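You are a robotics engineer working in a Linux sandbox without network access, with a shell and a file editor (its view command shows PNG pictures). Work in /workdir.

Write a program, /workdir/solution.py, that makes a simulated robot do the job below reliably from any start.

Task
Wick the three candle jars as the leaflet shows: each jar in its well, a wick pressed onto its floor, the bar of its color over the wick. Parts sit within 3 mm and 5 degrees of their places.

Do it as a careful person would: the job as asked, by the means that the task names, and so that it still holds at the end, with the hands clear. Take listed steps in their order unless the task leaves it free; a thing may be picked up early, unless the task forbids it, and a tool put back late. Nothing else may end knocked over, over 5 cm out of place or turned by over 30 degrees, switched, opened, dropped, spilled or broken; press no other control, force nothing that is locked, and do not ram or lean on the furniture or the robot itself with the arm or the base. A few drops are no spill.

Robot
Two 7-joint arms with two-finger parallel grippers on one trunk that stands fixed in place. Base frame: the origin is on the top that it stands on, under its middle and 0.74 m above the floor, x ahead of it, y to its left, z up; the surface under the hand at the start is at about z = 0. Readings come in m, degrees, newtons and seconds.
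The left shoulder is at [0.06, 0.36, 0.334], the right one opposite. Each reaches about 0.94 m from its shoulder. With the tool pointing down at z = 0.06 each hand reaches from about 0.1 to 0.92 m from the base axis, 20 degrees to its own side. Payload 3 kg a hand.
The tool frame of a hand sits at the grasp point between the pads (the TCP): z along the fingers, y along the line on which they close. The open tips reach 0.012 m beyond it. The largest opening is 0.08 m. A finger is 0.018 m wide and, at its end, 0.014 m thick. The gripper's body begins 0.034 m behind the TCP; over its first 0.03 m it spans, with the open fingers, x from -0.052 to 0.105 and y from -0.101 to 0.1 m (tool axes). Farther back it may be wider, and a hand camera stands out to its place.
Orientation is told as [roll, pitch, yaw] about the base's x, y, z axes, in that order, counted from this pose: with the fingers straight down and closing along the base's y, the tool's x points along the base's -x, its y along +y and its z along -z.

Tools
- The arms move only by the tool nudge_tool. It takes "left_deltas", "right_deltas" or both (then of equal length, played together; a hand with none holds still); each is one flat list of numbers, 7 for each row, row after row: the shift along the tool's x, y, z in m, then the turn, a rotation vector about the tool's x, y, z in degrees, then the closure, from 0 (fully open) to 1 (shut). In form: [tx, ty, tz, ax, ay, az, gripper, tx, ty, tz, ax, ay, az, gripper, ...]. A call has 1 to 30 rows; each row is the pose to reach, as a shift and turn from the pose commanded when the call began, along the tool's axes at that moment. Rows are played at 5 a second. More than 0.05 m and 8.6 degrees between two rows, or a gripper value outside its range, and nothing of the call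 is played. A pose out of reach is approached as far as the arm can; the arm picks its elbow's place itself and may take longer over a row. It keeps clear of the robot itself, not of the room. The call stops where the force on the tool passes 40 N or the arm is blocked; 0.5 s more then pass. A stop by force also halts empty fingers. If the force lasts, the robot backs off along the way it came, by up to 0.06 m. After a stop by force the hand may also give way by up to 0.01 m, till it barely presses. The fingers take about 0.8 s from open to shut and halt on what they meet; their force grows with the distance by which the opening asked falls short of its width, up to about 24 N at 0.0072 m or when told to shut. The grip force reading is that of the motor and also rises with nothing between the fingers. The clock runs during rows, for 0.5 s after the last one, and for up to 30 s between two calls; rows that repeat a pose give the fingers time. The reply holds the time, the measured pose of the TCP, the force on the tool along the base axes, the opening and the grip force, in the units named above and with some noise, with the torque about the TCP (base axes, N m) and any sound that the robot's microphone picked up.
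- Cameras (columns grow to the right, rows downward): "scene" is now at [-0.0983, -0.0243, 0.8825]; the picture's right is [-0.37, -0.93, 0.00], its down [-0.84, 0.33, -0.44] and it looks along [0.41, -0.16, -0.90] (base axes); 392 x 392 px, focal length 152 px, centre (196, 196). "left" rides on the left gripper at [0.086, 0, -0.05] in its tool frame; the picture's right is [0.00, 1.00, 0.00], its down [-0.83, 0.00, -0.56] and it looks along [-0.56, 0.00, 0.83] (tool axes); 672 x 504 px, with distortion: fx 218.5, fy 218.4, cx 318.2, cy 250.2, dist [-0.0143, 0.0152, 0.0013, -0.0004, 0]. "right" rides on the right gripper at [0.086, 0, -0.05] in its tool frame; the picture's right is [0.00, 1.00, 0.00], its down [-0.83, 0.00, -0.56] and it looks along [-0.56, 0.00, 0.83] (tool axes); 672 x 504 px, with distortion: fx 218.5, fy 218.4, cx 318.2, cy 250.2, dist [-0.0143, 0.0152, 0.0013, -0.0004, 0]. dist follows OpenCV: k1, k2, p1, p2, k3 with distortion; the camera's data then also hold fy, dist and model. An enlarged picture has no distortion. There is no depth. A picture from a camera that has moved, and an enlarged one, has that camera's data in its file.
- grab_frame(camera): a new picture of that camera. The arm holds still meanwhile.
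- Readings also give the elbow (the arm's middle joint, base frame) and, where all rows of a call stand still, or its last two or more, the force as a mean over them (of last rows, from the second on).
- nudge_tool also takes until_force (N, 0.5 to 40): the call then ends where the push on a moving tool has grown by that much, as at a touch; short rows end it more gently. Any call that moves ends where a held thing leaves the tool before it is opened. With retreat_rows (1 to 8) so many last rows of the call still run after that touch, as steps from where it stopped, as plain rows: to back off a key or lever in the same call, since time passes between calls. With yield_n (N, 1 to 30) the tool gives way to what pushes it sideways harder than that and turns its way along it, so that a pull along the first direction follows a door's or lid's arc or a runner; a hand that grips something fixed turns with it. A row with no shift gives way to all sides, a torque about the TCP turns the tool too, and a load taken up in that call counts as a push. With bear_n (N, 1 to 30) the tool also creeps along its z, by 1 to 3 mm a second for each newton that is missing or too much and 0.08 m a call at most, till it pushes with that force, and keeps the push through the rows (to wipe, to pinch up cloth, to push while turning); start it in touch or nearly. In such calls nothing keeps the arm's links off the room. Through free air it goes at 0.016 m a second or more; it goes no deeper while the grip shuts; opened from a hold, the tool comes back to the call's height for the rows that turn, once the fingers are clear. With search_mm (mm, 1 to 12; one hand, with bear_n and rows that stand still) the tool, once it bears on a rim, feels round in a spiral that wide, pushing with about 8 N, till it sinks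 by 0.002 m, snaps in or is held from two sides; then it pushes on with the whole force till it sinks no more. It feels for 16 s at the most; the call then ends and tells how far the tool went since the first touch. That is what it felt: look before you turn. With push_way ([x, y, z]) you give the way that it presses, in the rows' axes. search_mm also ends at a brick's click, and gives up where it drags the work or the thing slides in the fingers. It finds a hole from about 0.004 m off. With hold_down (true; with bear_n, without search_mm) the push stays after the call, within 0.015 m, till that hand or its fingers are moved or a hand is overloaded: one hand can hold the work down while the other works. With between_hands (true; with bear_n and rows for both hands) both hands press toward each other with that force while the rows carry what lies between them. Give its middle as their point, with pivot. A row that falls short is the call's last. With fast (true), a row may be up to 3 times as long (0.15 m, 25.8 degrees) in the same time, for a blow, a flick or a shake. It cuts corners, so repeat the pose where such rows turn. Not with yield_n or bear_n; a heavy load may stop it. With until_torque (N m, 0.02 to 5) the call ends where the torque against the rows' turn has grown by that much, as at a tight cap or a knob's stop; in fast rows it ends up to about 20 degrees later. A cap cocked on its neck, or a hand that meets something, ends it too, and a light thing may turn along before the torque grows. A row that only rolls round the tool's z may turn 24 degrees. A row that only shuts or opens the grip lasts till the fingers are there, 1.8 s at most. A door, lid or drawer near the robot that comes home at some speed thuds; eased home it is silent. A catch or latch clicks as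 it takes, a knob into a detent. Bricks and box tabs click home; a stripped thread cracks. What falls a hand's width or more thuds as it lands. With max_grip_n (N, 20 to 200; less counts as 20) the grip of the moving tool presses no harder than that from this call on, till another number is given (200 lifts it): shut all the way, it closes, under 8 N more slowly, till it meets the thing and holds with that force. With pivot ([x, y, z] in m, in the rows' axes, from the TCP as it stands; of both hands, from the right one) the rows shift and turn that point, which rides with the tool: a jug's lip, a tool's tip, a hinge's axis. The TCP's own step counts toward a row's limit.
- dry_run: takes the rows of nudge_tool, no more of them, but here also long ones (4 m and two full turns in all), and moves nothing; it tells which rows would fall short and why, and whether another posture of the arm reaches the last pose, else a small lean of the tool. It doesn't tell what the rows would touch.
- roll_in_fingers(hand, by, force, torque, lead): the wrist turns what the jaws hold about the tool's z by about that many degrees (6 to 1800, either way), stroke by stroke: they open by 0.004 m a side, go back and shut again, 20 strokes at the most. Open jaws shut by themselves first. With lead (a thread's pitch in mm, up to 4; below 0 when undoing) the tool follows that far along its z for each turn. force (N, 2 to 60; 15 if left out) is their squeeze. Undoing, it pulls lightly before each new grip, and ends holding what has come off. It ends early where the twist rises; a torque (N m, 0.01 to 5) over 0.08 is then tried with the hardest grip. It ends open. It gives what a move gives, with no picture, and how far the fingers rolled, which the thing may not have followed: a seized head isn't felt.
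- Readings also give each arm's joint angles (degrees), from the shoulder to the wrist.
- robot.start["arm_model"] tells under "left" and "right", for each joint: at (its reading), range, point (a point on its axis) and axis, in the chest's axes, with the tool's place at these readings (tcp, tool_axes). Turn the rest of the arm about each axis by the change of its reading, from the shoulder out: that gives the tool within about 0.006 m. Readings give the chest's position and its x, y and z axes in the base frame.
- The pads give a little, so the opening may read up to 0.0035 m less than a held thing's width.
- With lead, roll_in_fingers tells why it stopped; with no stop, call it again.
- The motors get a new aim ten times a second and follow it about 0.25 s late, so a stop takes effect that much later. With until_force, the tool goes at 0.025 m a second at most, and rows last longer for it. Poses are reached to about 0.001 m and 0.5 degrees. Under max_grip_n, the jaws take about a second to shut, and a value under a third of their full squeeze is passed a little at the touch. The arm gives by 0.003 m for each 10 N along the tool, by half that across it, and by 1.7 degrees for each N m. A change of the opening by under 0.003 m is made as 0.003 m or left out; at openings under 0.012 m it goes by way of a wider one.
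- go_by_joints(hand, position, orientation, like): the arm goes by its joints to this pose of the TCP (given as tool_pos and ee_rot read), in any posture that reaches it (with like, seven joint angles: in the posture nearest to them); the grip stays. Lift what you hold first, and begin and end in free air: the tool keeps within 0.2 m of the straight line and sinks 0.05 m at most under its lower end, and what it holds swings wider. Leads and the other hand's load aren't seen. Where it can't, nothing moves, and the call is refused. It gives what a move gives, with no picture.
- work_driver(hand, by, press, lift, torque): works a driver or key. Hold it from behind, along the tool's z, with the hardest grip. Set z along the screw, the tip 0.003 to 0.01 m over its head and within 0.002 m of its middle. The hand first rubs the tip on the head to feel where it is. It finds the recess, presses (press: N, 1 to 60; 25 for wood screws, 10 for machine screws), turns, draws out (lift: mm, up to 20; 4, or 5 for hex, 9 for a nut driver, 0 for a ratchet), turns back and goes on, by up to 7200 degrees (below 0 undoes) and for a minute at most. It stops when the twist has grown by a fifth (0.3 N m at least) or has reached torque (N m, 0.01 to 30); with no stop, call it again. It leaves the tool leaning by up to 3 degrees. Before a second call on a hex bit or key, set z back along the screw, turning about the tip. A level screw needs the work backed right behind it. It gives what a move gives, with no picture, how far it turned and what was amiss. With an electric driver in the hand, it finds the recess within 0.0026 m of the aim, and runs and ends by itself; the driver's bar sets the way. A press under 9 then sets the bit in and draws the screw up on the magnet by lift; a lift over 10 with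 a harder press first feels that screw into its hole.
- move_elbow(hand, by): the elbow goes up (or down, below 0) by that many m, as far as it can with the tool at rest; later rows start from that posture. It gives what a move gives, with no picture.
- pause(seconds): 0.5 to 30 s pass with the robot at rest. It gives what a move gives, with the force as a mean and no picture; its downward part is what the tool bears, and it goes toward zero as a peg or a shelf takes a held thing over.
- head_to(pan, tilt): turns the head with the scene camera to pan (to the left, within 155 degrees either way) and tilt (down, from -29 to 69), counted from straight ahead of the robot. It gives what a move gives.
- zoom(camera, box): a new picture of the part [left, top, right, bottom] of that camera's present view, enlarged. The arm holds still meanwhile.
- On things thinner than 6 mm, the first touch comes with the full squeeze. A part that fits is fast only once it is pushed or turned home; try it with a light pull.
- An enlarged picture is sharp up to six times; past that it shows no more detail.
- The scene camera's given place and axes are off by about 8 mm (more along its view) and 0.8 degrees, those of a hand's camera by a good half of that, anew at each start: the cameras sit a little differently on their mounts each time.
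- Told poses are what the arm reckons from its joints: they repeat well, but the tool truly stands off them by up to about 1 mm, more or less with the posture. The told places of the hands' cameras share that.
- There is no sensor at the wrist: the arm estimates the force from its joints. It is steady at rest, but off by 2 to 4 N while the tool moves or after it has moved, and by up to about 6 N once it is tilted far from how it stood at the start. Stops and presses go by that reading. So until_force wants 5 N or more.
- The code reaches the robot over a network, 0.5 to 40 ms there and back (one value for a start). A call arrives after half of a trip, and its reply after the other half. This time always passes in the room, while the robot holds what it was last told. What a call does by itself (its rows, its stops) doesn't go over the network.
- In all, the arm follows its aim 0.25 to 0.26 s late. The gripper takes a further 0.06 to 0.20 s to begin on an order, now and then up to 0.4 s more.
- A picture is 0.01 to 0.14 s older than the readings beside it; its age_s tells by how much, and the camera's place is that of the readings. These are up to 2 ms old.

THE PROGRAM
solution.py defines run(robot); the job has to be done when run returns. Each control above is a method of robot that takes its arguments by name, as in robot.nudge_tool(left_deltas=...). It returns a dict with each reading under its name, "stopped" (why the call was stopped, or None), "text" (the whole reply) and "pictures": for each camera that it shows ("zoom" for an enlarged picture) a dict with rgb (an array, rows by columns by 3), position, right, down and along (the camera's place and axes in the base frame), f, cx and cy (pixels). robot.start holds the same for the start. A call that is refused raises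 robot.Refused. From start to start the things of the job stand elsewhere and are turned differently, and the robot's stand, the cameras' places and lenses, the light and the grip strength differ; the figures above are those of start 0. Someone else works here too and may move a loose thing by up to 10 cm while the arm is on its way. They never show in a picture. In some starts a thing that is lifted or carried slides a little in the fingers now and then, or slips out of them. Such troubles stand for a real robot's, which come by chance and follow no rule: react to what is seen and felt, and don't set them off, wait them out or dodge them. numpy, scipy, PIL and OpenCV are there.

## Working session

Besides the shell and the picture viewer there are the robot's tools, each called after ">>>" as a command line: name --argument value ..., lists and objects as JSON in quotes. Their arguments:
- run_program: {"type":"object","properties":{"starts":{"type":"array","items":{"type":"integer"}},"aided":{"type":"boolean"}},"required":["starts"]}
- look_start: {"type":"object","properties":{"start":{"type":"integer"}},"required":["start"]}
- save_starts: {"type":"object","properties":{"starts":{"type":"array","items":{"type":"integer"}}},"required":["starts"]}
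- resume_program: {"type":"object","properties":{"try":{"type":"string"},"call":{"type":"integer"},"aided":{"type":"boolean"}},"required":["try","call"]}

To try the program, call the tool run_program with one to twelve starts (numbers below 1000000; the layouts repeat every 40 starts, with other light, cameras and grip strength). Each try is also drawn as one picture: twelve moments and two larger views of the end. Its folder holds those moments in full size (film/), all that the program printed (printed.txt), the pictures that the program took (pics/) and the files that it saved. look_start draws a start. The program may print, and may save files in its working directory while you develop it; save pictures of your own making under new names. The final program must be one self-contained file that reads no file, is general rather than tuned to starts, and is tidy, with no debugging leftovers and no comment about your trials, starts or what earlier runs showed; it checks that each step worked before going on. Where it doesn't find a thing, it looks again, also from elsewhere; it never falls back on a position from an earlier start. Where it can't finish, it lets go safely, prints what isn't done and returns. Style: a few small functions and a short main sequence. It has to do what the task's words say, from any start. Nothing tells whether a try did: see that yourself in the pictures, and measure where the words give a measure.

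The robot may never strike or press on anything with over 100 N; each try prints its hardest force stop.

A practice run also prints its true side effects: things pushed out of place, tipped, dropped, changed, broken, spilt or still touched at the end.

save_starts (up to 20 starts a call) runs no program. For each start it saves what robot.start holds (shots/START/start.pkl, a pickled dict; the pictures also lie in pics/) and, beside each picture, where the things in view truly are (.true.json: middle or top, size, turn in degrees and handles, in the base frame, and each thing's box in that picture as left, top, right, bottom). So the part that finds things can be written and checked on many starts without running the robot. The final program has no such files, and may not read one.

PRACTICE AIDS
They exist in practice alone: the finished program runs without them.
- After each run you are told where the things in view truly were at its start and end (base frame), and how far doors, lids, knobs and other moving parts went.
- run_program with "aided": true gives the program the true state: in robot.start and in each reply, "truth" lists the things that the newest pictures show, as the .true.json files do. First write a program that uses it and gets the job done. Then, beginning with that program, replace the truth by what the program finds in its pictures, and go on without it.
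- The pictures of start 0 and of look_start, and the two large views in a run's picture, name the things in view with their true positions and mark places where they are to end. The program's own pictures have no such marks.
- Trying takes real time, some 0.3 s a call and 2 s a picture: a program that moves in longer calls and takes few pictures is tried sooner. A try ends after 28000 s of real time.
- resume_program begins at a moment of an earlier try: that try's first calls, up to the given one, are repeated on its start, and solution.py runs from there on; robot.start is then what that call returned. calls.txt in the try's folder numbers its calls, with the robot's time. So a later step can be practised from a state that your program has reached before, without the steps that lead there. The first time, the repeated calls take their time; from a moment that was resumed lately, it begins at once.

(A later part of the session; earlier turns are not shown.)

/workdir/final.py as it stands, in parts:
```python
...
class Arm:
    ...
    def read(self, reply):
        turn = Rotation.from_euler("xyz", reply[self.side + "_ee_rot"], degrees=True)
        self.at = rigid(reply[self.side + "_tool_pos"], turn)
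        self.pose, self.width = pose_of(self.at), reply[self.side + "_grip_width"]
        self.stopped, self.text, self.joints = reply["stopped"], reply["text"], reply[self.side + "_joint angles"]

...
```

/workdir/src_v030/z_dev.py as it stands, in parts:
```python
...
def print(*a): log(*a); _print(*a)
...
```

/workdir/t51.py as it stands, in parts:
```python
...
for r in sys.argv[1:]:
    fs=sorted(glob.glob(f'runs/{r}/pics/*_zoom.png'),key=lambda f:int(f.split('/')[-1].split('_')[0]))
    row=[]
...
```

```bash
cd /workdir; cmp solution.py final.py && echo clean; cat > t52.py <<'E'
import sys,glob,cv2,numpy as np
def load(f,label):
    im=cv2.imread(f); k=min(400/im.shape[1],300/im.shape[0]); im=cv2.resize(im,None,fx=k,fy=k,interpolation=cv2.INTER_AREA)
    im=np.pad(im,((0,301-im.shape[0]),(0,401-im.shape[1]),(0,0))); cv2.putText(im,label,(5,20),0,.6,(0,0,255),2); return im
ims=[]
for a in sys.argv[1:]:
    r,ks=a.split(':'); fs=sorted(glob.glob(f'runs/{r}/pics/*_zoom.png'),key=lambda f:int(f.split('/')[-1].split('_')[0]))
    ims+=[load(fs[int(k)],f'{r[9:]} #{k}') for k in ks.split(',')]
while len(ims)%4: ims.append(ims[0]*0)
cv2.imwrite('v.png',np.vstack([np.hstack(ims[i:i+4]) for i in range(0,len(ims),4)]))
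E
python3 - <<'E'
for r in ('032_start1029','032_start1026'):
    L=[l.split()[-1] for l in open(f'/workdir/runs/{r}/calls.txt')]
    k=0; out=[]
    for c in L[:130]:
        if c=='zoom': out.append(f'z{k}'); k+=1
        else: out.append(c[0])
    print(r,' '.join(out))
E
python3 t52.py 032_start1034:-5,-3,-1,-4
```

```text
clean
032_start1029 z0 z1 n n z2 z3 n d n z4 d n n z5 d n z6 d n z7 d n z8 d n z9 d n z10 d n z11 d n z12 d n z13 n z14 n z15 n n d n z16 d n z17 d n z18 d n z19 d n z20 n z21 n z22 n n n d n z23 z24 n n z25 n n n n n z26 z27 d n z28 n z29 n z30 n n n d n z31 z32 n n z33 n n n n n n n n z34 z35 d n z36 n z37 n z38 n n n d n n z39 z40 n n z41 n n n n n
032_start1026 z0 z1 n n z2 z3 n d n z4 d n n z5 d n z6 d n z7 d n z8 d n z9 d n z10 d n z11 d n z12 d n z13 n z14 n z15 n n n n d n z16 z17 n n z18 n n n n n n z19 z20 d n z21 n z22 n z23 n n n d n z24 z25 n n z26 n n n n n z27 z28 d n z29 n z30 n z31 n n n n n n n n d n z32 d n z33 d n n z34 d n z35 d n z36 n z37 n z38 n n n d n z39 z40 n n z41
```

View /workdir/v.png

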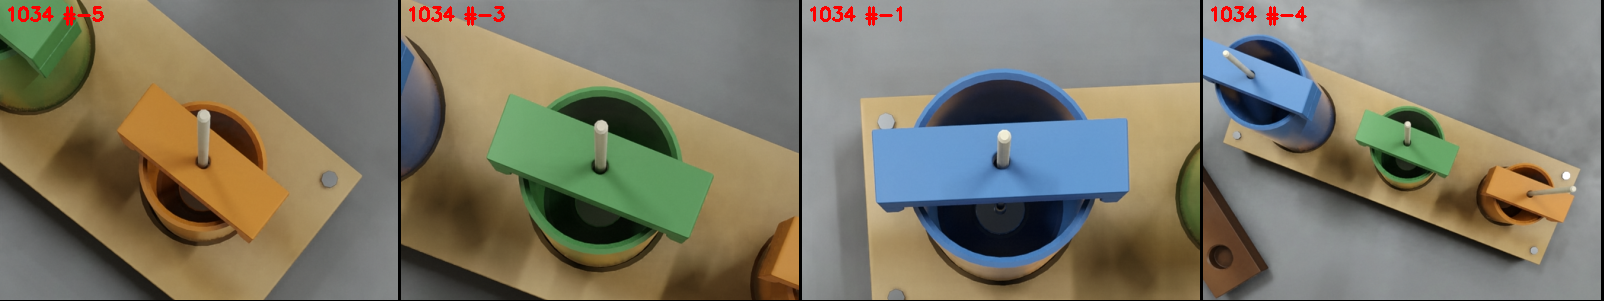

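```bash
cd /workdir && cmp solution.py final.py && echo same && wc -l solution.py && grep -n "open(\|pickle\|truth\|imwrite\|np.load" solution.py | head; python3 -c "import ast;ast.parse(open('solution.py').read());print('ok')"; cat t51.py; cat t52.py; ls | head -100
```

```text
same
1257 solution.py
ok
import sys,glob,cv2,numpy as np
ims=[]
for r in sys.argv[1:]:
    fs=sorted(glob.glob(f'runs/{r}/pics/*_zoom.png'),key=lambda f:int(f.split('/')[-1].split('_')[0]))
    row=[]
    for f in (fs[-5],fs[-3],fs[-1],fs[-4]):
        im=cv2.imread(f); k=min(440/im.shape[1],330/im.shape[0]); im=cv2.resize(im,None,fx=k,fy=k,interpolation=cv2.INTER_AREA)
        im=np.pad(im,((0,331-im.shape[0]),(0,441-im.shape[1]),(0,0))); cv2.putText(im,r[4:],(5,20),0,.6,(0,0,255),2); row.append(im)
    ims.append(np.hstack(row))
cv2.imwrite('v.png',np.vstack(ims))
import sys,glob,cv2,numpy as np
def load(f,label):
    im=cv2.imread(f); k=min(400/im.shape[1],300/im.shape[0]); im=cv2.resize(im,None,fx=k,fy=k,interpolation=cv2.INTER_AREA)
    im=np.pad(im,((0,301-im.shape[0]),(0,401-im.shape[1]),(0,0))); cv2.putText(im,label,(5,20),0,.6,(0,0,255),2); return im
ims=[]
for a in sys.argv[1:]:
    r,ks=a.split(':'); fs=sorted(glob.glob(f'runs/{r}/pics/*_zoom.png'),key=lambda f:int(f.split('/')[-1].split('_')[0]))
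    ims+=[load(fs[int(k)],f'{r[9:]} #{k}') for k in ks.split(',')]
while len(ims)%4: ims.append(ims[0]*0)
cv2.imwrite('v.png',np.vstack([np.hstack(ims[i:i+4]) for i in range(0,len(ims),4)]))
build.sh
data.py
devlib.py
drawl.py
exp.py
feas.py
final.py
fit_tray.py
kin.py
lg.sh
m_scene0.png
m_scene1.png
mont.py
old.py
pics
rec0.pkl
rec1.pkl
rl.py
runs
servo.pkl
shots
slides.py
slips.py
solution.py
src
src_v015
src_v016
src_v023
src_v025
src_v030
start0
summ.py
summ.txt
t.py
t10.py
t11.py
t12.py
t13.py
t14.py
t15.py
t16.py
t17.py
t18.py
t19.py
t2.py
t20.py
t21.py
t22.py
t23.py
t24.py
t25.py
t26.py
t27.py
t28.py
t29.py
t3.py
t30.py
t31.py
t32.py
t33.py
t34.py
t35.py
t36.py
t37.py
t38.py
t4.py
t40.py
t41.py
t42.py
t43.py
t44.py
t45.py
t46.py
t47.py
t48.py
t49.py
t5.py
t50.py
t51.py
t52.py
t6.py
t7.py
t8.py
t9.py
trayall.py
trays.pkl
v.png
v1.png
```

>>> run_program --starts '[1000,1001,1002,1003,1004,1005,1006,1007,1008,1009,1010,1011]'

```text
start 1000: the program ran to its end; ended at 321 s after 284 calls; force stops 0; side effects: none; picture: runs/033_start1000/film.png
truly, at the start (base frame, m): orange candle jar middle [0.324, -0.091, 0.023], turned 53.0 degrees; orange centering bar middle [0.479, -0.64, 0.008], turned 68.0 degrees; green candle jar middle [0.106, 0.058, 0.029], turned -27.0 degrees; green centering bar middle [0.529, -0.262, 0.008], turned -91.0 degrees; blue candle jar middle [0.073, -0.112, 0.035], turned 76.0 degrees; blue centering bar middle [0.637, -0.547, 0.008], turned 93.0 degrees; wick middle [0.351, -0.452, 0.052], turned -20.0 degrees; wick middle [0.402, -0.47, 0.052], turned -20.0 degrees; wick middle [0.454, -0.489, 0.052], turned -20.0 degrees; wick holder middle [0.402, -0.47, 0.007], turned -20.0 degrees; leaflet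 middle [0.507, -0.008, 0.133], turned -48.0 degrees
truly, at the end (base frame, m): orange candle jar middle [0.238, -0.221, 0.033], turned 68.0 degrees; orange centering bar middle [0.238, -0.221, 0.057], turned 135.0 degrees; green candle jar middle [0.302, -0.285, 0.039], turned -103.0 degrees; green centering bar middle [0.301, -0.285, 0.069], turned 135.0 degrees; blue candle jar middle [0.37, -0.353, 0.045], turned 91.0 degrees; blue centering bar middle [0.37, -0.354, 0.081], turned 135.0 degrees; wick middle [0.37, -0.353, 0.063], turned -6.0 degrees; wick middle [0.238, -0.221, 0.063], turned 39.0 degrees; wick middle [0.302, -0.285, 0.063], turned 9.0 degrees; wick holder middle [0.402, -0.47, 0.007], turned -20.0 degrees; leaflet middle [0.507, -0.008, 0.133], turned -48.0 degrees
All three jars are wicked.

start 1001: the program ran to its end; ended at 330 s after 295 calls; force stops 0; side effects: none; picture: runs/033_start1001/film.png
truly, at the start (base frame, m): orange candle jar middle [0.575, 0.502, 0.023], turned 41.0 degrees; orange centering bar middle [0.294, -0.146, 0.008], turned -115.0 degrees; green candle jar middle [0.48, 0.393, 0.029], turned -44.0 degrees; green centering bar middle [0.053, 0.144, 0.008], turned -128.0 degrees; blue candle jar middle [0.391, 0.46, 0.035], turned 77.0 degrees; blue centering bar middle [0.256, 0.09, 0.008], turned -49.0 degrees; leaflet middle [0.589, 0.074, 0.133], turned -128.0 degrees; wick holder middle [0.161, -0.032, 0.007], turned -117.0 degrees
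truly, at the end (base frame, m): orange candle jar middle [0.345, 0.327, 0.033], turned 12.0 degrees; green candle jar middle [0.281, 0.263, 0.039], turned -75.0 degrees; blue candle jar middle [0.212, 0.195, 0.045], turned 1.0 degrees; blue centering bar middle [0.211, 0.196, 0.081], turned 45.0 degrees; wick middle [0.212, 0.195, 0.063], turned -87.0 degrees; wick holder middle [0.161, -0.032, 0.007], turned -117.0 degrees; leaflet middle [0.589, 0.074, 0.133], turned -128.0 degrees
All three jars are wicked.

start 1002: the program ran to its end; ended at 289 s after 266 calls; force stops 0; side effects: none; picture: runs/033_start1002/film.png
truly, at the start (base frame, m): orange candle jar middle [0.166, -0.118, 0.023], turned -31.0 degrees; orange centering bar middle [0.751, -0.443, 0.008], turned -138.0 degrees; green candle jar middle [0.203, 0.1, 0.029], turned -136.0 degrees; green centering bar middle [0.487, -0.605, 0.008], turned 105.0 degrees; blue candle jar middle [0.365, -0.192, 0.035], turned 114.0 degrees; blue centering bar middle [0.442, -0.241, 0.008], turned -39.0 degrees; wick middle [0.536, -0.358, 0.052], turned -15.0 degrees; wick middle [0.589, -0.372, 0.052], turned -15.0 degrees; wick middle [0.642, -0.387, 0.052], turned -15.0 degrees; leaflet middle [0.536, -0.031, 0.133], turned -52.0 degrees; wick holder middle [0.589, -0.372, 0.007], turned -15.0 degrees
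truly, at the end (base frame, m): orange candle jar middle [0.238, -0.221, 0.033], turned -31.0 degrees; orange centering bar middle [0.239, -0.221, 0.057], turned 135.0 degrees; green candle jar middle [0.301, -0.285, 0.039], turned 164.0 degrees; green centering bar middle [0.302, -0.285, 0.069], turned 135.0 degrees; blue candle jar middle [0.371, -0.354, 0.045], turned 84.0 degrees; blue centering bar middle [0.371, -0.353, 0.081], turned -45.0 degrees; wick middle [0.371, -0.354, 0.063], turned -15.0 degrees; wick middle [0.238, -0.221, 0.063], turned 29.0 degrees; wick middle [0.301, -0.285, 0.063], turned 0.0 degrees; wick holder middle [0.589, -0.372, 0.007], turned -15.0 degrees; leaflet middle [0.536, -0.031, 0.133], turned -52.0 degrees
All three jars are wicked.

start 1003: the program ran to its end; ended at 286 s after 267 calls; force stops 0; side effects: none; picture: runs/033_start1003/film.png
truly, at the start (base frame, m): orange candle jar middle [0.212, 0.02, 0.023], turned -103.0 degrees; orange centering bar middle [0.685, -0.305, 0.008], turned 45.0 degrees; green candle jar middle [0.387, -0.266, 0.029], turned -71.0 degrees; green centering bar middle [0.489, -0.25, 0.008], turned -45.0 degrees; blue candle jar middle [0.278, -0.095, 0.035], turned -97.0 degrees; blue centering bar middle [0.309, -0.498, 0.008], turned 77.0 degrees; wick middle [0.557, -0.359, 0.052], turned -41.0 degrees; wick middle [0.598, -0.395, 0.052], turned -41.0 degrees; wick middle [0.64, -0.432, 0.052], turned -41.0 degrees; leaflet middle [0.564, -0.032, 0.133], turned -57.0 degrees; wick holder middle [0.598, -0.395, 0.007], turned -41.0 degrees
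truly, at the end (base frame, m): orange candle jar middle [0.238, -0.221, 0.033], turned -119.0 degrees; orange centering bar middle [0.238, -0.222, 0.057], turned 135.0 degrees; green candle jar middle [0.302, -0.284, 0.039], turned -101.0 degrees; green centering bar middle [0.302, -0.285, 0.069], turned -46.0 degrees; blue candle jar middle [0.371, -0.353, 0.045], turned -142.0 degrees; blue centering bar middle [0.371, -0.354, 0.081], turned 135.0 degrees; wick middle [0.371, -0.353, 0.063], turned -41.0 degrees; wick middle [0.238, -0.221, 0.063], turned 5.0 degrees; wick middle [0.302, -0.284, 0.063], turned -26.0 degrees; wick holder middle [0.598, -0.395, 0.007], turned -42.0 degrees; leaflet middle [0.564, -0.032, 0.133], turned -57.0 degrees
All three jars are wicked.

start 1004: the program ran to its end; ended at 314 s after 280 calls; force stops 0; side effects: none; picture: runs/033_start1004/film.png
truly, at the start (base frame, m): orange candle jar middle [0.333, -0.169, 0.023], turned 60.0 degrees; orange centering bar middle [0.655, -0.487, 0.008], turned -135.0 degrees; green candle jar middle [0.132, -0.06, 0.029], turned -6.0 degrees; green centering bar middle [0.274, -0.414, 0.008], turned -133.0 degrees; blue candle jar middle [0.38, -0.26, 0.035], turned -29.0 degrees; blue centering bar middle [0.597, -0.555, 0.008], turned 69.0 degrees; wick middle [0.543, -0.34, 0.052], turned -62.0 degrees; wick middle [0.569, -0.388, 0.052], turned -62.0 degrees; wick middle [0.595, -0.437, 0.052], turned -62.0 degrees; leaflet middle [0.552, -0.02, 0.133], turned -29.0 degrees; wick holder middle [0.569, -0.388, 0.007], turned -62.0 degrees
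truly, at the end (base frame, m): orange candle jar middle [0.239, -0.221, 0.033], turned 60.0 degrees; orange centering bar middle [0.239, -0.221, 0.057], turned -45.0 degrees; green candle jar middle [0.302, -0.285, 0.039], turned 39.0 degrees; green centering bar middle [0.302, -0.285, 0.069], turned -45.0 degrees; blue candle jar middle [0.371, -0.354, 0.045], turned -44.0 degrees; blue centering bar middle [0.37, -0.354, 0.081], turned 135.0 degrees; wick middle [0.371, -0.354, 0.063], turned -61.0 degrees; wick middle [0.239, -0.221, 0.063], turned -16.0 degrees; wick middle [0.302, -0.285, 0.063], turned -32.0 degrees; wick holder middle [0.569, -0.388, 0.007], turned -62.0 degrees; leaflet middle [0.552, -0.02, 0.133], turned -29.0 degrees
All three jars are wicked.

start 1005: the program ran to its end; ended at 314 s after 282 calls; force stops 0; side effects: none; picture: runs/033_start1005/film.png
truly, at the start (base frame, m): orange candle jar middle [0.293, -0.169, 0.023], turned -9.0 degrees; orange centering bar middle [0.367, -0.452, 0.008], turned -86.0 degrees; green candle jar middle [0.16, 0.022, 0.029], turned -85.0 degrees; green centering bar middle [0.574, -0.366, 0.008], turned 19.0 degrees; blue candle jar middle [0.393, -0.244, 0.035], turned 109.0 degrees; blue centering bar middle [0.512, -0.29, 0.008], turned -76.0 degrees; wick middle [0.433, -0.338, 0.052], turned -45.0 degrees; wick middle [0.472, -0.377, 0.052], turned -45.0 degrees; wick middle [0.511, -0.416, 0.052], turned -45.0 degrees; leaflet middle [0.465, 0.024, 0.133], turned -36.0 degrees; wick holder middle [0.472, -0.377, 0.007], turned -45.0 degrees
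truly, at the end (base frame, m): orange candle jar middle [0.168, -0.151, 0.033], turned -20.0 degrees; orange centering bar middle [0.167, -0.151, 0.057], turned -45.0 degrees; green candle jar middle [0.231, -0.214, 0.039], turned -101.0 degrees; green centering bar middle [0.231, -0.214, 0.069], turned -45.0 degrees; blue candle jar middle [0.3, -0.283, 0.045], turned 78.0 degrees; blue centering bar middle [0.3, -0.283, 0.081], turned -45.0 degrees; wick middle [0.3, -0.283, 0.063], turned -30.0 degrees; wick middle [0.168, -0.151, 0.063], turned 16.0 degrees; wick middle [0.231, -0.214, 0.063], turned 0.0 degrees; wick holder middle [0.472, -0.376, 0.007], turned -45.0 degrees; leaflet middle [0.465, 0.024, 0.133], turned -36.0 degrees
All three jars are wicked.

start 1006: the program ran to its end; ended at 343 s after 301 calls; force stops 0; side effects: none; picture: runs/033_start1006/film.png
truly, at the start (base frame, m): orange candle jar middle [0.375, 0.181, 0.023], turned 17.0 degrees; orange centering bar middle [0.055, -0.15, 0.008], turned 50.0 degrees; green candle jar middle [0.488, 0.271, 0.029], turned -95.0 degrees; green centering bar middle [0.209, -0.151, 0.008], turned 63.0 degrees; blue candle jar middle [0.307, 0.493, 0.035], turned 79.0 degrees; blue centering bar middle [0.26, 0.073, 0.008], turned -107.0 degrees; leaflet middle [0.609, 0.1, 0.133], turned -121.0 degrees
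truly, at the end (base frame, m): orange candle jar middle [0.345, 0.328, 0.033], turned 47.0 degrees; orange centering bar middle [0.345, 0.328, 0.057], turned 45.0 degrees; green candle jar middle [0.281, 0.263, 0.039], turned -110.0 degrees; green centering bar middle [0.281, 0.264, 0.069], turned 44.0 degrees; blue candle jar middle [0.213, 0.195, 0.045], turned -11.0 degrees; blue centering bar middle [0.213, 0.195, 0.081], turned -135.0 degrees; wick middle [0.213, 0.195, 0.063], turned -113.0 degrees; wick holder middle [0.161, -0.042, 0.007], turned -143.0 degrees; leaflet middle [0.609, 0.1, 0.133], turned -121.0 degrees
All three jars are wicked.

start 1007: the program ran to its end; ended at 303 s after 275 calls; force stops 0; side effects: none; picture: runs/033_start1007/film.png
truly, at the start (base frame, m): orange candle jar middle [0.248, -0.099, 0.023], turned -118.0 degrees; orange centering bar middle [0.48, -0.232, 0.008], turned -112.0 degrees; green candle jar middle [0.158, 0.034, 0.029], turned -87.0 degrees; green centering bar middle [0.378, -0.555, 0.008], turned 167.0 degrees; blue candle jar middle [0.025, -0.166, 0.035], turned -77.0 degrees; blue centering bar middle [0.358, -0.157, 0.008], turned 88.0 degrees; wick middle [0.537, -0.446, 0.052], turned -18.0 degrees; wick middle [0.589, -0.463, 0.052], turned -18.0 degrees; wick middle [0.642, -0.48, 0.052], turned -18.0 degrees; leaflet middle [0.493, 0.038, 0.133], turned -31.0 degrees; wick holder middle [0.589, -0.463, 0.007], turned -18.0 degrees
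truly, at the end (base frame, m): orange candle jar middle [0.239, -0.221, 0.033], turned -118.0 degrees; orange centering bar middle [0.239, -0.221, 0.057], turned -45.0 degrees; green candle jar middle [0.303, -0.285, 0.039], turned -148.0 degrees; green centering bar middle [0.302, -0.285, 0.069], turned -45.0 degrees; blue candle jar middle [0.37, -0.354, 0.045], turned -152.0 degrees; blue centering bar middle [0.37, -0.353, 0.081], turned 135.0 degrees; wick middle [0.37, -0.354, 0.063], turned -3.0 degrees; wick middle [0.239, -0.221, 0.063], turned 42.0 degrees; wick middle [0.303, -0.285, 0.063], turned 12.0 degrees; wick holder middle [0.589, -0.463, 0.007], turned -18.0 degrees; leaflet middle [0.493, 0.038, 0.133], turned -31.0 degrees
All three jars are wicked.

start 1008: the program ran to its end; ended at 328 s after 286 calls; force stops 0; side effects: none; picture: runs/033_start1008/film.png
truly, at the start (base frame, m): orange candle jar middle [0.428, -0.172, 0.023], turned 101.0 degrees; orange centering bar middle [0.546, -0.305, 0.008], turned 87.0 degrees; green candle jar middle [0.121, 0.054, 0.029], turned 136.0 degrees; green centering bar middle [0.485, -0.27, 0.008], turned 35.0 degrees; blue candle jar middle [0.239, -0.085, 0.035], turned -88.0 degrees; blue centering bar middle [0.469, -0.507, 0.008], turned 21.0 degrees; wick middle [0.565, -0.405, 0.052], turned -59.0 degrees; wick middle [0.593, -0.452, 0.052], turned -59.0 degrees; wick middle [0.622, -0.499, 0.052], turned -59.0 degrees; leaflet middle [0.58, -0.077, 0.133], turned -42.0 degrees; wick holder middle [0.593, -0.452, 0.007], turned -59.0 degrees
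truly, at the end (base frame, m): orange candle jar middle [0.239, -0.221, 0.033], turned -123.0 degrees; orange centering bar middle [0.238, -0.221, 0.057], turned 136.0 degrees; green candle jar middle [0.303, -0.285, 0.039], turned 76.0 degrees; green centering bar middle [0.302, -0.285, 0.069], turned 135.0 degrees; blue candle jar middle [0.371, -0.354, 0.045], turned -148.0 degrees; blue centering bar middle [0.37, -0.354, 0.081], turned 135.0 degrees; wick middle [0.371, -0.354, 0.063], turned -59.0 degrees; wick middle [0.239, -0.221, 0.063], turned 2.0 degrees; wick middle [0.302, -0.285, 0.063], turned -29.0 degrees; wick holder middle [0.593, -0.452, 0.007], turned -59.0 degrees; leaflet middle [0.58, -0.077, 0.133], turned -42.0 degrees
All three jars are wicked.

start 1009: the program ran to its end; ended at 318 s after 290 calls; force stops 0; side effects: none; picture: runs/033_start1009/film.png
truly, at the start (base frame, m): orange candle jar middle [0.343, -0.195, 0.023], turned 17.0 degrees; orange centering bar middle [0.463, -0.295, 0.008], turned -71.0 degrees; green candle jar middle [0.232, -0.067, 0.029], turned -84.0 degrees; green centering bar middle [0.515, -0.23, 0.008], turned -90.0 degrees; blue candle jar middle [0.154, 0.112, 0.035], turned 85.0 degrees; blue centering bar middle [0.622, -0.423, 0.008], turned -8.0 degrees; wick middle [0.498, -0.434, 0.052], turned -41.0 degrees; wick middle [0.54, -0.471, 0.052], turned -41.0 degrees; wick middle [0.581, -0.507, 0.052], turned -41.0 degrees; leaflet middle [0.554, -0.022, 0.133], turned -37.0 degrees; wick holder middle [0.54, -0.471, 0.007], turned -41.0 degrees
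truly, at the end (base frame, m): orange candle jar middle [0.239, -0.221, 0.033], turned 47.0 degrees; orange centering bar middle [0.239, -0.221, 0.057], turned -45.0 degrees; green candle jar middle [0.302, -0.284, 0.039], turned -127.0 degrees; green centering bar middle [0.301, -0.283, 0.069], turned -45.0 degrees; blue candle jar middle [0.37, -0.354, 0.045], turned 10.0 degrees; blue centering bar middle [0.371, -0.354, 0.081], turned -46.0 degrees; wick middle [0.37, -0.354, 0.063], turned -26.0 degrees; wick middle [0.239, -0.221, 0.063], turned 18.0 degrees; wick middle [0.302, -0.284, 0.063], turned -12.0 degrees; wick holder middle [0.54, -0.471, 0.007], turned -41.0 degrees; leaflet middle [0.554, -0.022, 0.133], turned -37.0 degrees
Trying again: the green jar is not between the fingers.
All three jars are wicked.

start 1010: the program ran to its end; ended at 298 s after 272 calls; force stops 0; side effects: none; picture: runs/033_start1010/film.png
truly, at the start (base frame, m): orange candle jar middle [0.338, -0.114, 0.023], turned 15.0 degrees; orange centering bar middle [0.547, -0.328, 0.008], turned 62.0 degrees; green candle jar middle [0.257, 0.077, 0.029], turned -177.0 degrees; green centering bar middle [0.697, -0.562, 0.008], turned 100.0 degrees; blue candle jar middle [0.378, -0.207, 0.035], turned -44.0 degrees; blue centering bar middle [0.366, -0.504, 0.008], turned 25.0 degrees; wick middle [0.543, -0.449, 0.052], turned -74.0 degrees; wick middle [0.558, -0.501, 0.052], turned -74.0 degrees; wick middle [0.573, -0.554, 0.052], turned -74.0 degrees; leaflet middle [0.569, -0.064, 0.133], turned -29.0 degrees; wick holder middle [0.558, -0.501, 0.007], turned -74.0 degrees
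truly, at the end (base frame, m): orange candle jar middle [0.239, -0.221, 0.033], turned 16.0 degrees; orange centering bar middle [0.238, -0.221, 0.057], turned 135.0 degrees; green candle jar middle [0.302, -0.284, 0.039], turned 122.0 degrees; green centering bar middle [0.302, -0.284, 0.069], turned 136.0 degrees; blue candle jar middle [0.371, -0.354, 0.045], turned -74.0 degrees; blue centering bar middle [0.37, -0.353, 0.081], turned 135.0 degrees; wick middle [0.371, -0.354, 0.063], turned -59.0 degrees; wick middle [0.239, -0.221, 0.063], turned -14.0 degrees; wick middle [0.302, -0.284, 0.063], turned -44.0 degrees; wick holder middle [0.558, -0.501, 0.007], turned -74.0 degrees; leaflet middle [0.569, -0.064, 0.133], turned -29.0 degrees
All three jars are wicked.

start 1011: the program ran to its end; ended at 291 s after 267 calls; force stops 0; side effects: none; picture: runs/033_start1011/film.png
truly, at the start (base frame, m): orange candle jar middle [0.175, 0.04, 0.023], turned -59.0 degrees; orange centering bar middle [0.492, -0.288, 0.008], turned 141.0 degrees; green candle jar middle [0.318, -0.128, 0.029], turned -58.0 degrees; green centering bar middle [0.461, -0.223, 0.008], turned -141.0 degrees; blue candle jar middle [0.218, -0.083, 0.035], turned 144.0 degrees; blue centering bar middle [0.399, -0.55, 0.008], turned 104.0 degrees; wick middle [0.533, -0.376, 0.052], turned -27.0 degrees; wick middle [0.582, -0.401, 0.052], turned -27.0 degrees; wick middle [0.631, -0.426, 0.052], turned -27.0 degrees; leaflet middle [0.597, -0.097, 0.133], turned -40.0 degrees; wick holder middle [0.582, -0.401, 0.007], turned -27.0 degrees
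truly, at the end (base frame, m): orange candle jar middle [0.238, -0.221, 0.033], turned -74.0 degrees; orange centering bar middle [0.238, -0.221, 0.057], turned 135.0 degrees; green candle jar middle [0.302, -0.285, 0.039], turned -88.0 degrees; green centering bar middle [0.302, -0.284, 0.069], turned -45.0 degrees; blue candle jar middle [0.371, -0.353, 0.045], turned 84.0 degrees; blue centering bar middle [0.371, -0.354, 0.081], turned 135.0 degrees; wick middle [0.371, -0.353, 0.063], turned -28.0 degrees; wick middle [0.238, -0.221, 0.063], turned 18.0 degrees; wick middle [0.302, -0.285, 0.063], turned -13.0 degrees; wick holder middle [0.582, -0.401, 0.007], turned -27.0 degrees; leaflet middle [0.597, -0.097, 0.133], turned -40.0 degrees
All three jars are wicked.
```

```bash
cd /workdir && python3 t51.py 033_start1001 033_start1006 && ls -la v.png
```

```text
-rw-r--r-- 1 agent agent 1591511 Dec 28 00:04 v.png
```

View /workdir/v.png

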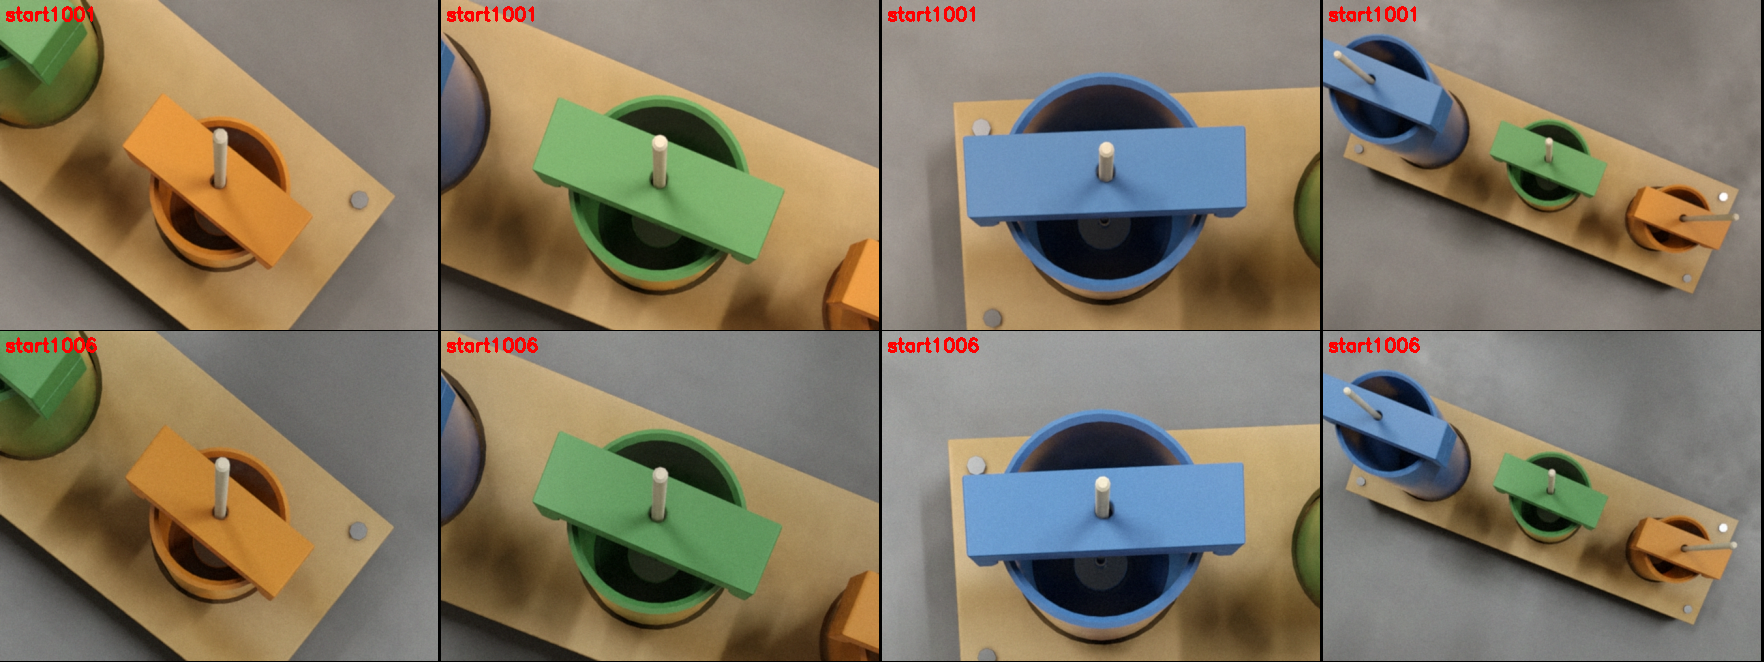

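>>> run_program --starts '[1036,1037,1038,1039]'

```text
start 1036: the program ran to its end; ended at 350 s after 297 calls; force stops 0; side effects: none; picture: runs/034_start1036/film.png
truly, at the start (base frame, m): orange candle jar middle [0.178, -0.133, 0.023], turned -154.0 degrees; orange centering bar middle [0.734, -0.229, 0.008], turned 60.0 degrees; green candle jar middle [0.118, -0.045, 0.029], turned 63.0 degrees; green centering bar middle [0.411, -0.232, 0.008], turned 76.0 degrees; blue candle jar middle [0.346, -0.117, 0.035], turned -175.0 degrees; blue centering bar middle [0.661, -0.444, 0.008], turned -156.0 degrees; wick middle [0.435, -0.497, 0.052], turned -30.0 degrees; wick middle [0.483, -0.524, 0.052], turned -30.0 degrees; wick middle [0.53, -0.551, 0.052], turned -30.0 degrees; leaflet middle [0.547, -0.056, 0.133], turned -44.0 degrees; wick holder middle [0.483, -0.524, 0.007], turned -30.0 degrees
truly, at the end (base frame, m): orange candle jar middle [0.239, -0.222, 0.033], turned 176.0 degrees; orange centering bar middle [0.239, -0.221, 0.057], turned -45.0 degrees; green candle jar middle [0.302, -0.284, 0.039], turned 78.0 degrees; green centering bar middle [0.303, -0.284, 0.069], turned 134.0 degrees; blue candle jar middle [0.37, -0.354, 0.045], turned 140.0 degrees; blue centering bar middle [0.371, -0.353, 0.081], turned -45.0 degrees; wick middle [0.37, -0.354, 0.063], turned -14.0 degrees; wick middle [0.239, -0.222, 0.063], turned 30.0 degrees; wick middle [0.302, -0.284, 0.063], turned -1.0 degrees; wick holder middle [0.482, -0.524, 0.007], turned -29.0 degrees; leaflet middle [0.547, -0.056, 0.133], turned -44.0 degrees
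All three jars are wicked.

start 1037: the program ran to its end; ended at 20 s after 17 calls; force stops 0; side effects: none; picture: runs/034_start1037/film.png
truly, at the start (base frame, m): orange candle jar middle [0.098, -0.174, 0.023], turned -91.0 degrees; orange centering bar middle [0.617, -0.278, 0.008], turned -60.0 degrees; green candle jar middle [0.242, -0.032, 0.029], turned 77.0 degrees; green centering bar middle [0.715, -0.383, 0.008], turned 142.0 degrees; blue candle jar middle [0.309, -0.12, 0.035], turned 116.0 degrees; blue centering bar middle [0.39, -0.172, 0.008], turned 81.0 degrees; wick middle [0.399, -0.491, 0.052], turned -23.0 degrees; wick middle [0.449, -0.512, 0.052], turned -23.0 degrees; wick middle [0.5, -0.533, 0.052], turned -23.0 degrees; wick holder middle [0.449, -0.512, 0.007], turned -23.0 degrees; leaflet middle [0.501, 0.02, 0.133], turned -25.0 degrees
truly, at the end (base frame, m): orange candle jar middle [0.098, -0.174, 0.023], turned -91.0 degrees; orange centering bar middle [0.617, -0.278, 0.008], turned -60.0 degrees; green candle jar middle [0.242, -0.032, 0.029], turned 77.0 degrees; green centering bar middle [0.715, -0.383, 0.008], turned 142.0 degrees; blue candle jar middle [0.309, -0.12, 0.035], turned 116.0 degrees; blue centering bar middle [0.39, -0.172, 0.008], turned 81.0 degrees; wick middle [0.399, -0.491, 0.052], turned -23.0 degrees; wick middle [0.449, -0.512, 0.052], turned -23.0 degrees; wick middle [0.5, -0.533, 0.052], turned -23.0 degrees; wick holder middle [0.449, -0.512, 0.007], turned -23.0 degrees
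Stopped: the leaflet is not to be seen. Not done: green jar, orange jar, blue jar, green wick, orange wick, blue wick, orange bar, green bar, blue bar

start 1038: the program ran to its end; ended at 309 s after 285 calls; force stops 0; side effects: none; picture: runs/034_start1038/film.png
truly, at the start (base frame, m): orange candle jar middle [0.379, -0.203, 0.023], turned 89.0 degrees; orange centering bar middle [0.37, -0.458, 0.008], turned -114.0 degrees; green candle jar middle [0.256, -0.034, 0.029], turned 8.0 degrees; green centering bar middle [0.551, -0.344, 0.008], turned -121.0 degrees; blue candle jar middle [0.131, 0.135, 0.035], turned -170.0 degrees; blue centering bar middle [0.491, -0.258, 0.008], turned 47.0 degrees; wick middle [0.433, -0.35, 0.052], turned -47.0 degrees; wick middle [0.471, -0.39, 0.052], turned -47.0 degrees; wick middle [0.508, -0.431, 0.052], turned -47.0 degrees; leaflet middle [0.529, -0.024, 0.133], turned -54.0 degrees; wick holder middle [0.471, -0.39, 0.007], turned -47.0 degrees
truly, at the end (base frame, m): orange candle jar middle [0.168, -0.15, 0.033], turned 119.0 degrees; orange centering bar middle [0.168, -0.151, 0.057], turned -45.0 degrees; green candle jar middle [0.231, -0.214, 0.039], turned -7.0 degrees; green centering bar middle [0.231, -0.214, 0.069], turned -45.0 degrees; blue candle jar middle [0.3, -0.283, 0.045], turned 145.0 degrees; blue centering bar middle [0.301, -0.283, 0.081], turned -45.0 degrees; wick middle [0.3, -0.283, 0.063], turned -32.0 degrees; wick middle [0.168, -0.15, 0.063], turned 13.0 degrees; wick middle [0.231, -0.214, 0.063], turned 12.0 degrees; wick holder middle [0.47, -0.39, 0.007], turned -47.0 degrees; leaflet middle [0.529, -0.024, 0.133], turned -54.0 degrees
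All three jars are wicked.

start 1039: the program ran to its end; ended at 303 s after 281 calls; force stops 0; side effects: none; picture: runs/034_start1039/film.png
truly, at the start (base frame, m): orange candle jar middle [0.217, 0.023, 0.023], turned -25.0 degrees; orange centering bar middle [0.392, -0.123, 0.008], turned -129.0 degrees; green candle jar middle [0.096, -0.059, 0.029], turned 169.0 degrees; green centering bar middle [0.452, -0.255, 0.008], turned -86.0 degrees; blue candle jar middle [0.316, -0.188, 0.035], turned 143.0 degrees; blue centering bar middle [0.293, -0.066, 0.008], turned 61.0 degrees; wick middle [0.427, -0.39, 0.052], turned -83.0 degrees; wick middle [0.434, -0.445, 0.052], turned -83.0 degrees; wick middle [0.442, -0.499, 0.052], turned -83.0 degrees; leaflet middle [0.578, -0.056, 0.133], turned -48.0 degrees; wick holder middle [0.434, -0.445, 0.007], turned -83.0 degrees
truly, at the end (base frame, m): orange candle jar middle [0.203, -0.185, 0.033], turned -56.0 degrees; orange centering bar middle [0.203, -0.185, 0.057], turned 134.0 degrees; green candle jar middle [0.267, -0.25, 0.039], turned -101.0 degrees; green centering bar middle [0.268, -0.249, 0.069], turned -48.0 degrees; blue candle jar middle [0.336, -0.318, 0.045], turned 114.0 degrees; blue centering bar middle [0.336, -0.318, 0.081], turned 135.0 degrees; wick middle [0.336, -0.318, 0.063], turned -68.0 degrees; wick middle [0.203, -0.185, 0.063], turned -23.0 degrees; wick middle [0.267, -0.25, 0.063], turned -38.0 degrees; wick holder middle [0.434, -0.445, 0.007], turned -83.0 degrees; leaflet middle [0.578, -0.056, 0.133], turned -48.0 degrees
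All three jars are wicked.
```

```bash
cd /workdir && cat runs/034_start1037/calls.txt; ls runs/034_start1037/pics; ls src; wc -l src/*; cat build.sh
```

```text
1 0.1 s zoom
2 0.2 s zoom
3 2.6 s nudge_tool
4 5.9 s nudge_tool
5 5.9 s zoom
6 6.0 s zoom
7 8.9 s head_to
8 9.0 s zoom
9 9.0 s zoom
10 12.3 s head_to
11 12.3 s zoom
12 12.3 s zoom
13 15.6 s head_to
14 15.6 s zoom
15 15.7 s zoom
16 18.4 s nudge_tool
17 19.9 s nudge_tool
000_left.json
000_left.png
000_right.json
000_right.png
000_scene.json
000_scene.png
001_zoom.json
001_zoom.png
002_zoom.json
002_zoom.png
006_zoom.json
006_zoom.png
007_zoom.json
007_zoom.png
009_zoom.json
009_zoom.png
010_zoom.json
010_zoom.png
013_zoom.json
013_zoom.png
014_zoom.json
014_zoom.png
016_zoom.json
016_zoom.png
017_zoom.json
017_zoom.png
a_head.py
b_vision.py
c_arm.py
d_task.py
z_dev.py
  102 src/a_head.py
  280 src/b_vision.py
  212 src/c_arm.py
  663 src/d_task.py
  100 src/z_dev.py
 1357 total
#!/bin/bash
cd /workdir
cat src/a_head.py src/b_vision.py src/c_arm.py src/d_task.py > final.py
if [ "$1" = final ]; then cp final.py solution.py; else cat final.py src/z_dev.py > solution.py; fi
python3 -c "import ast;ast.parse(open('solution.py').read())" && python3 -B -c "import solution" && wc -l final.py
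```

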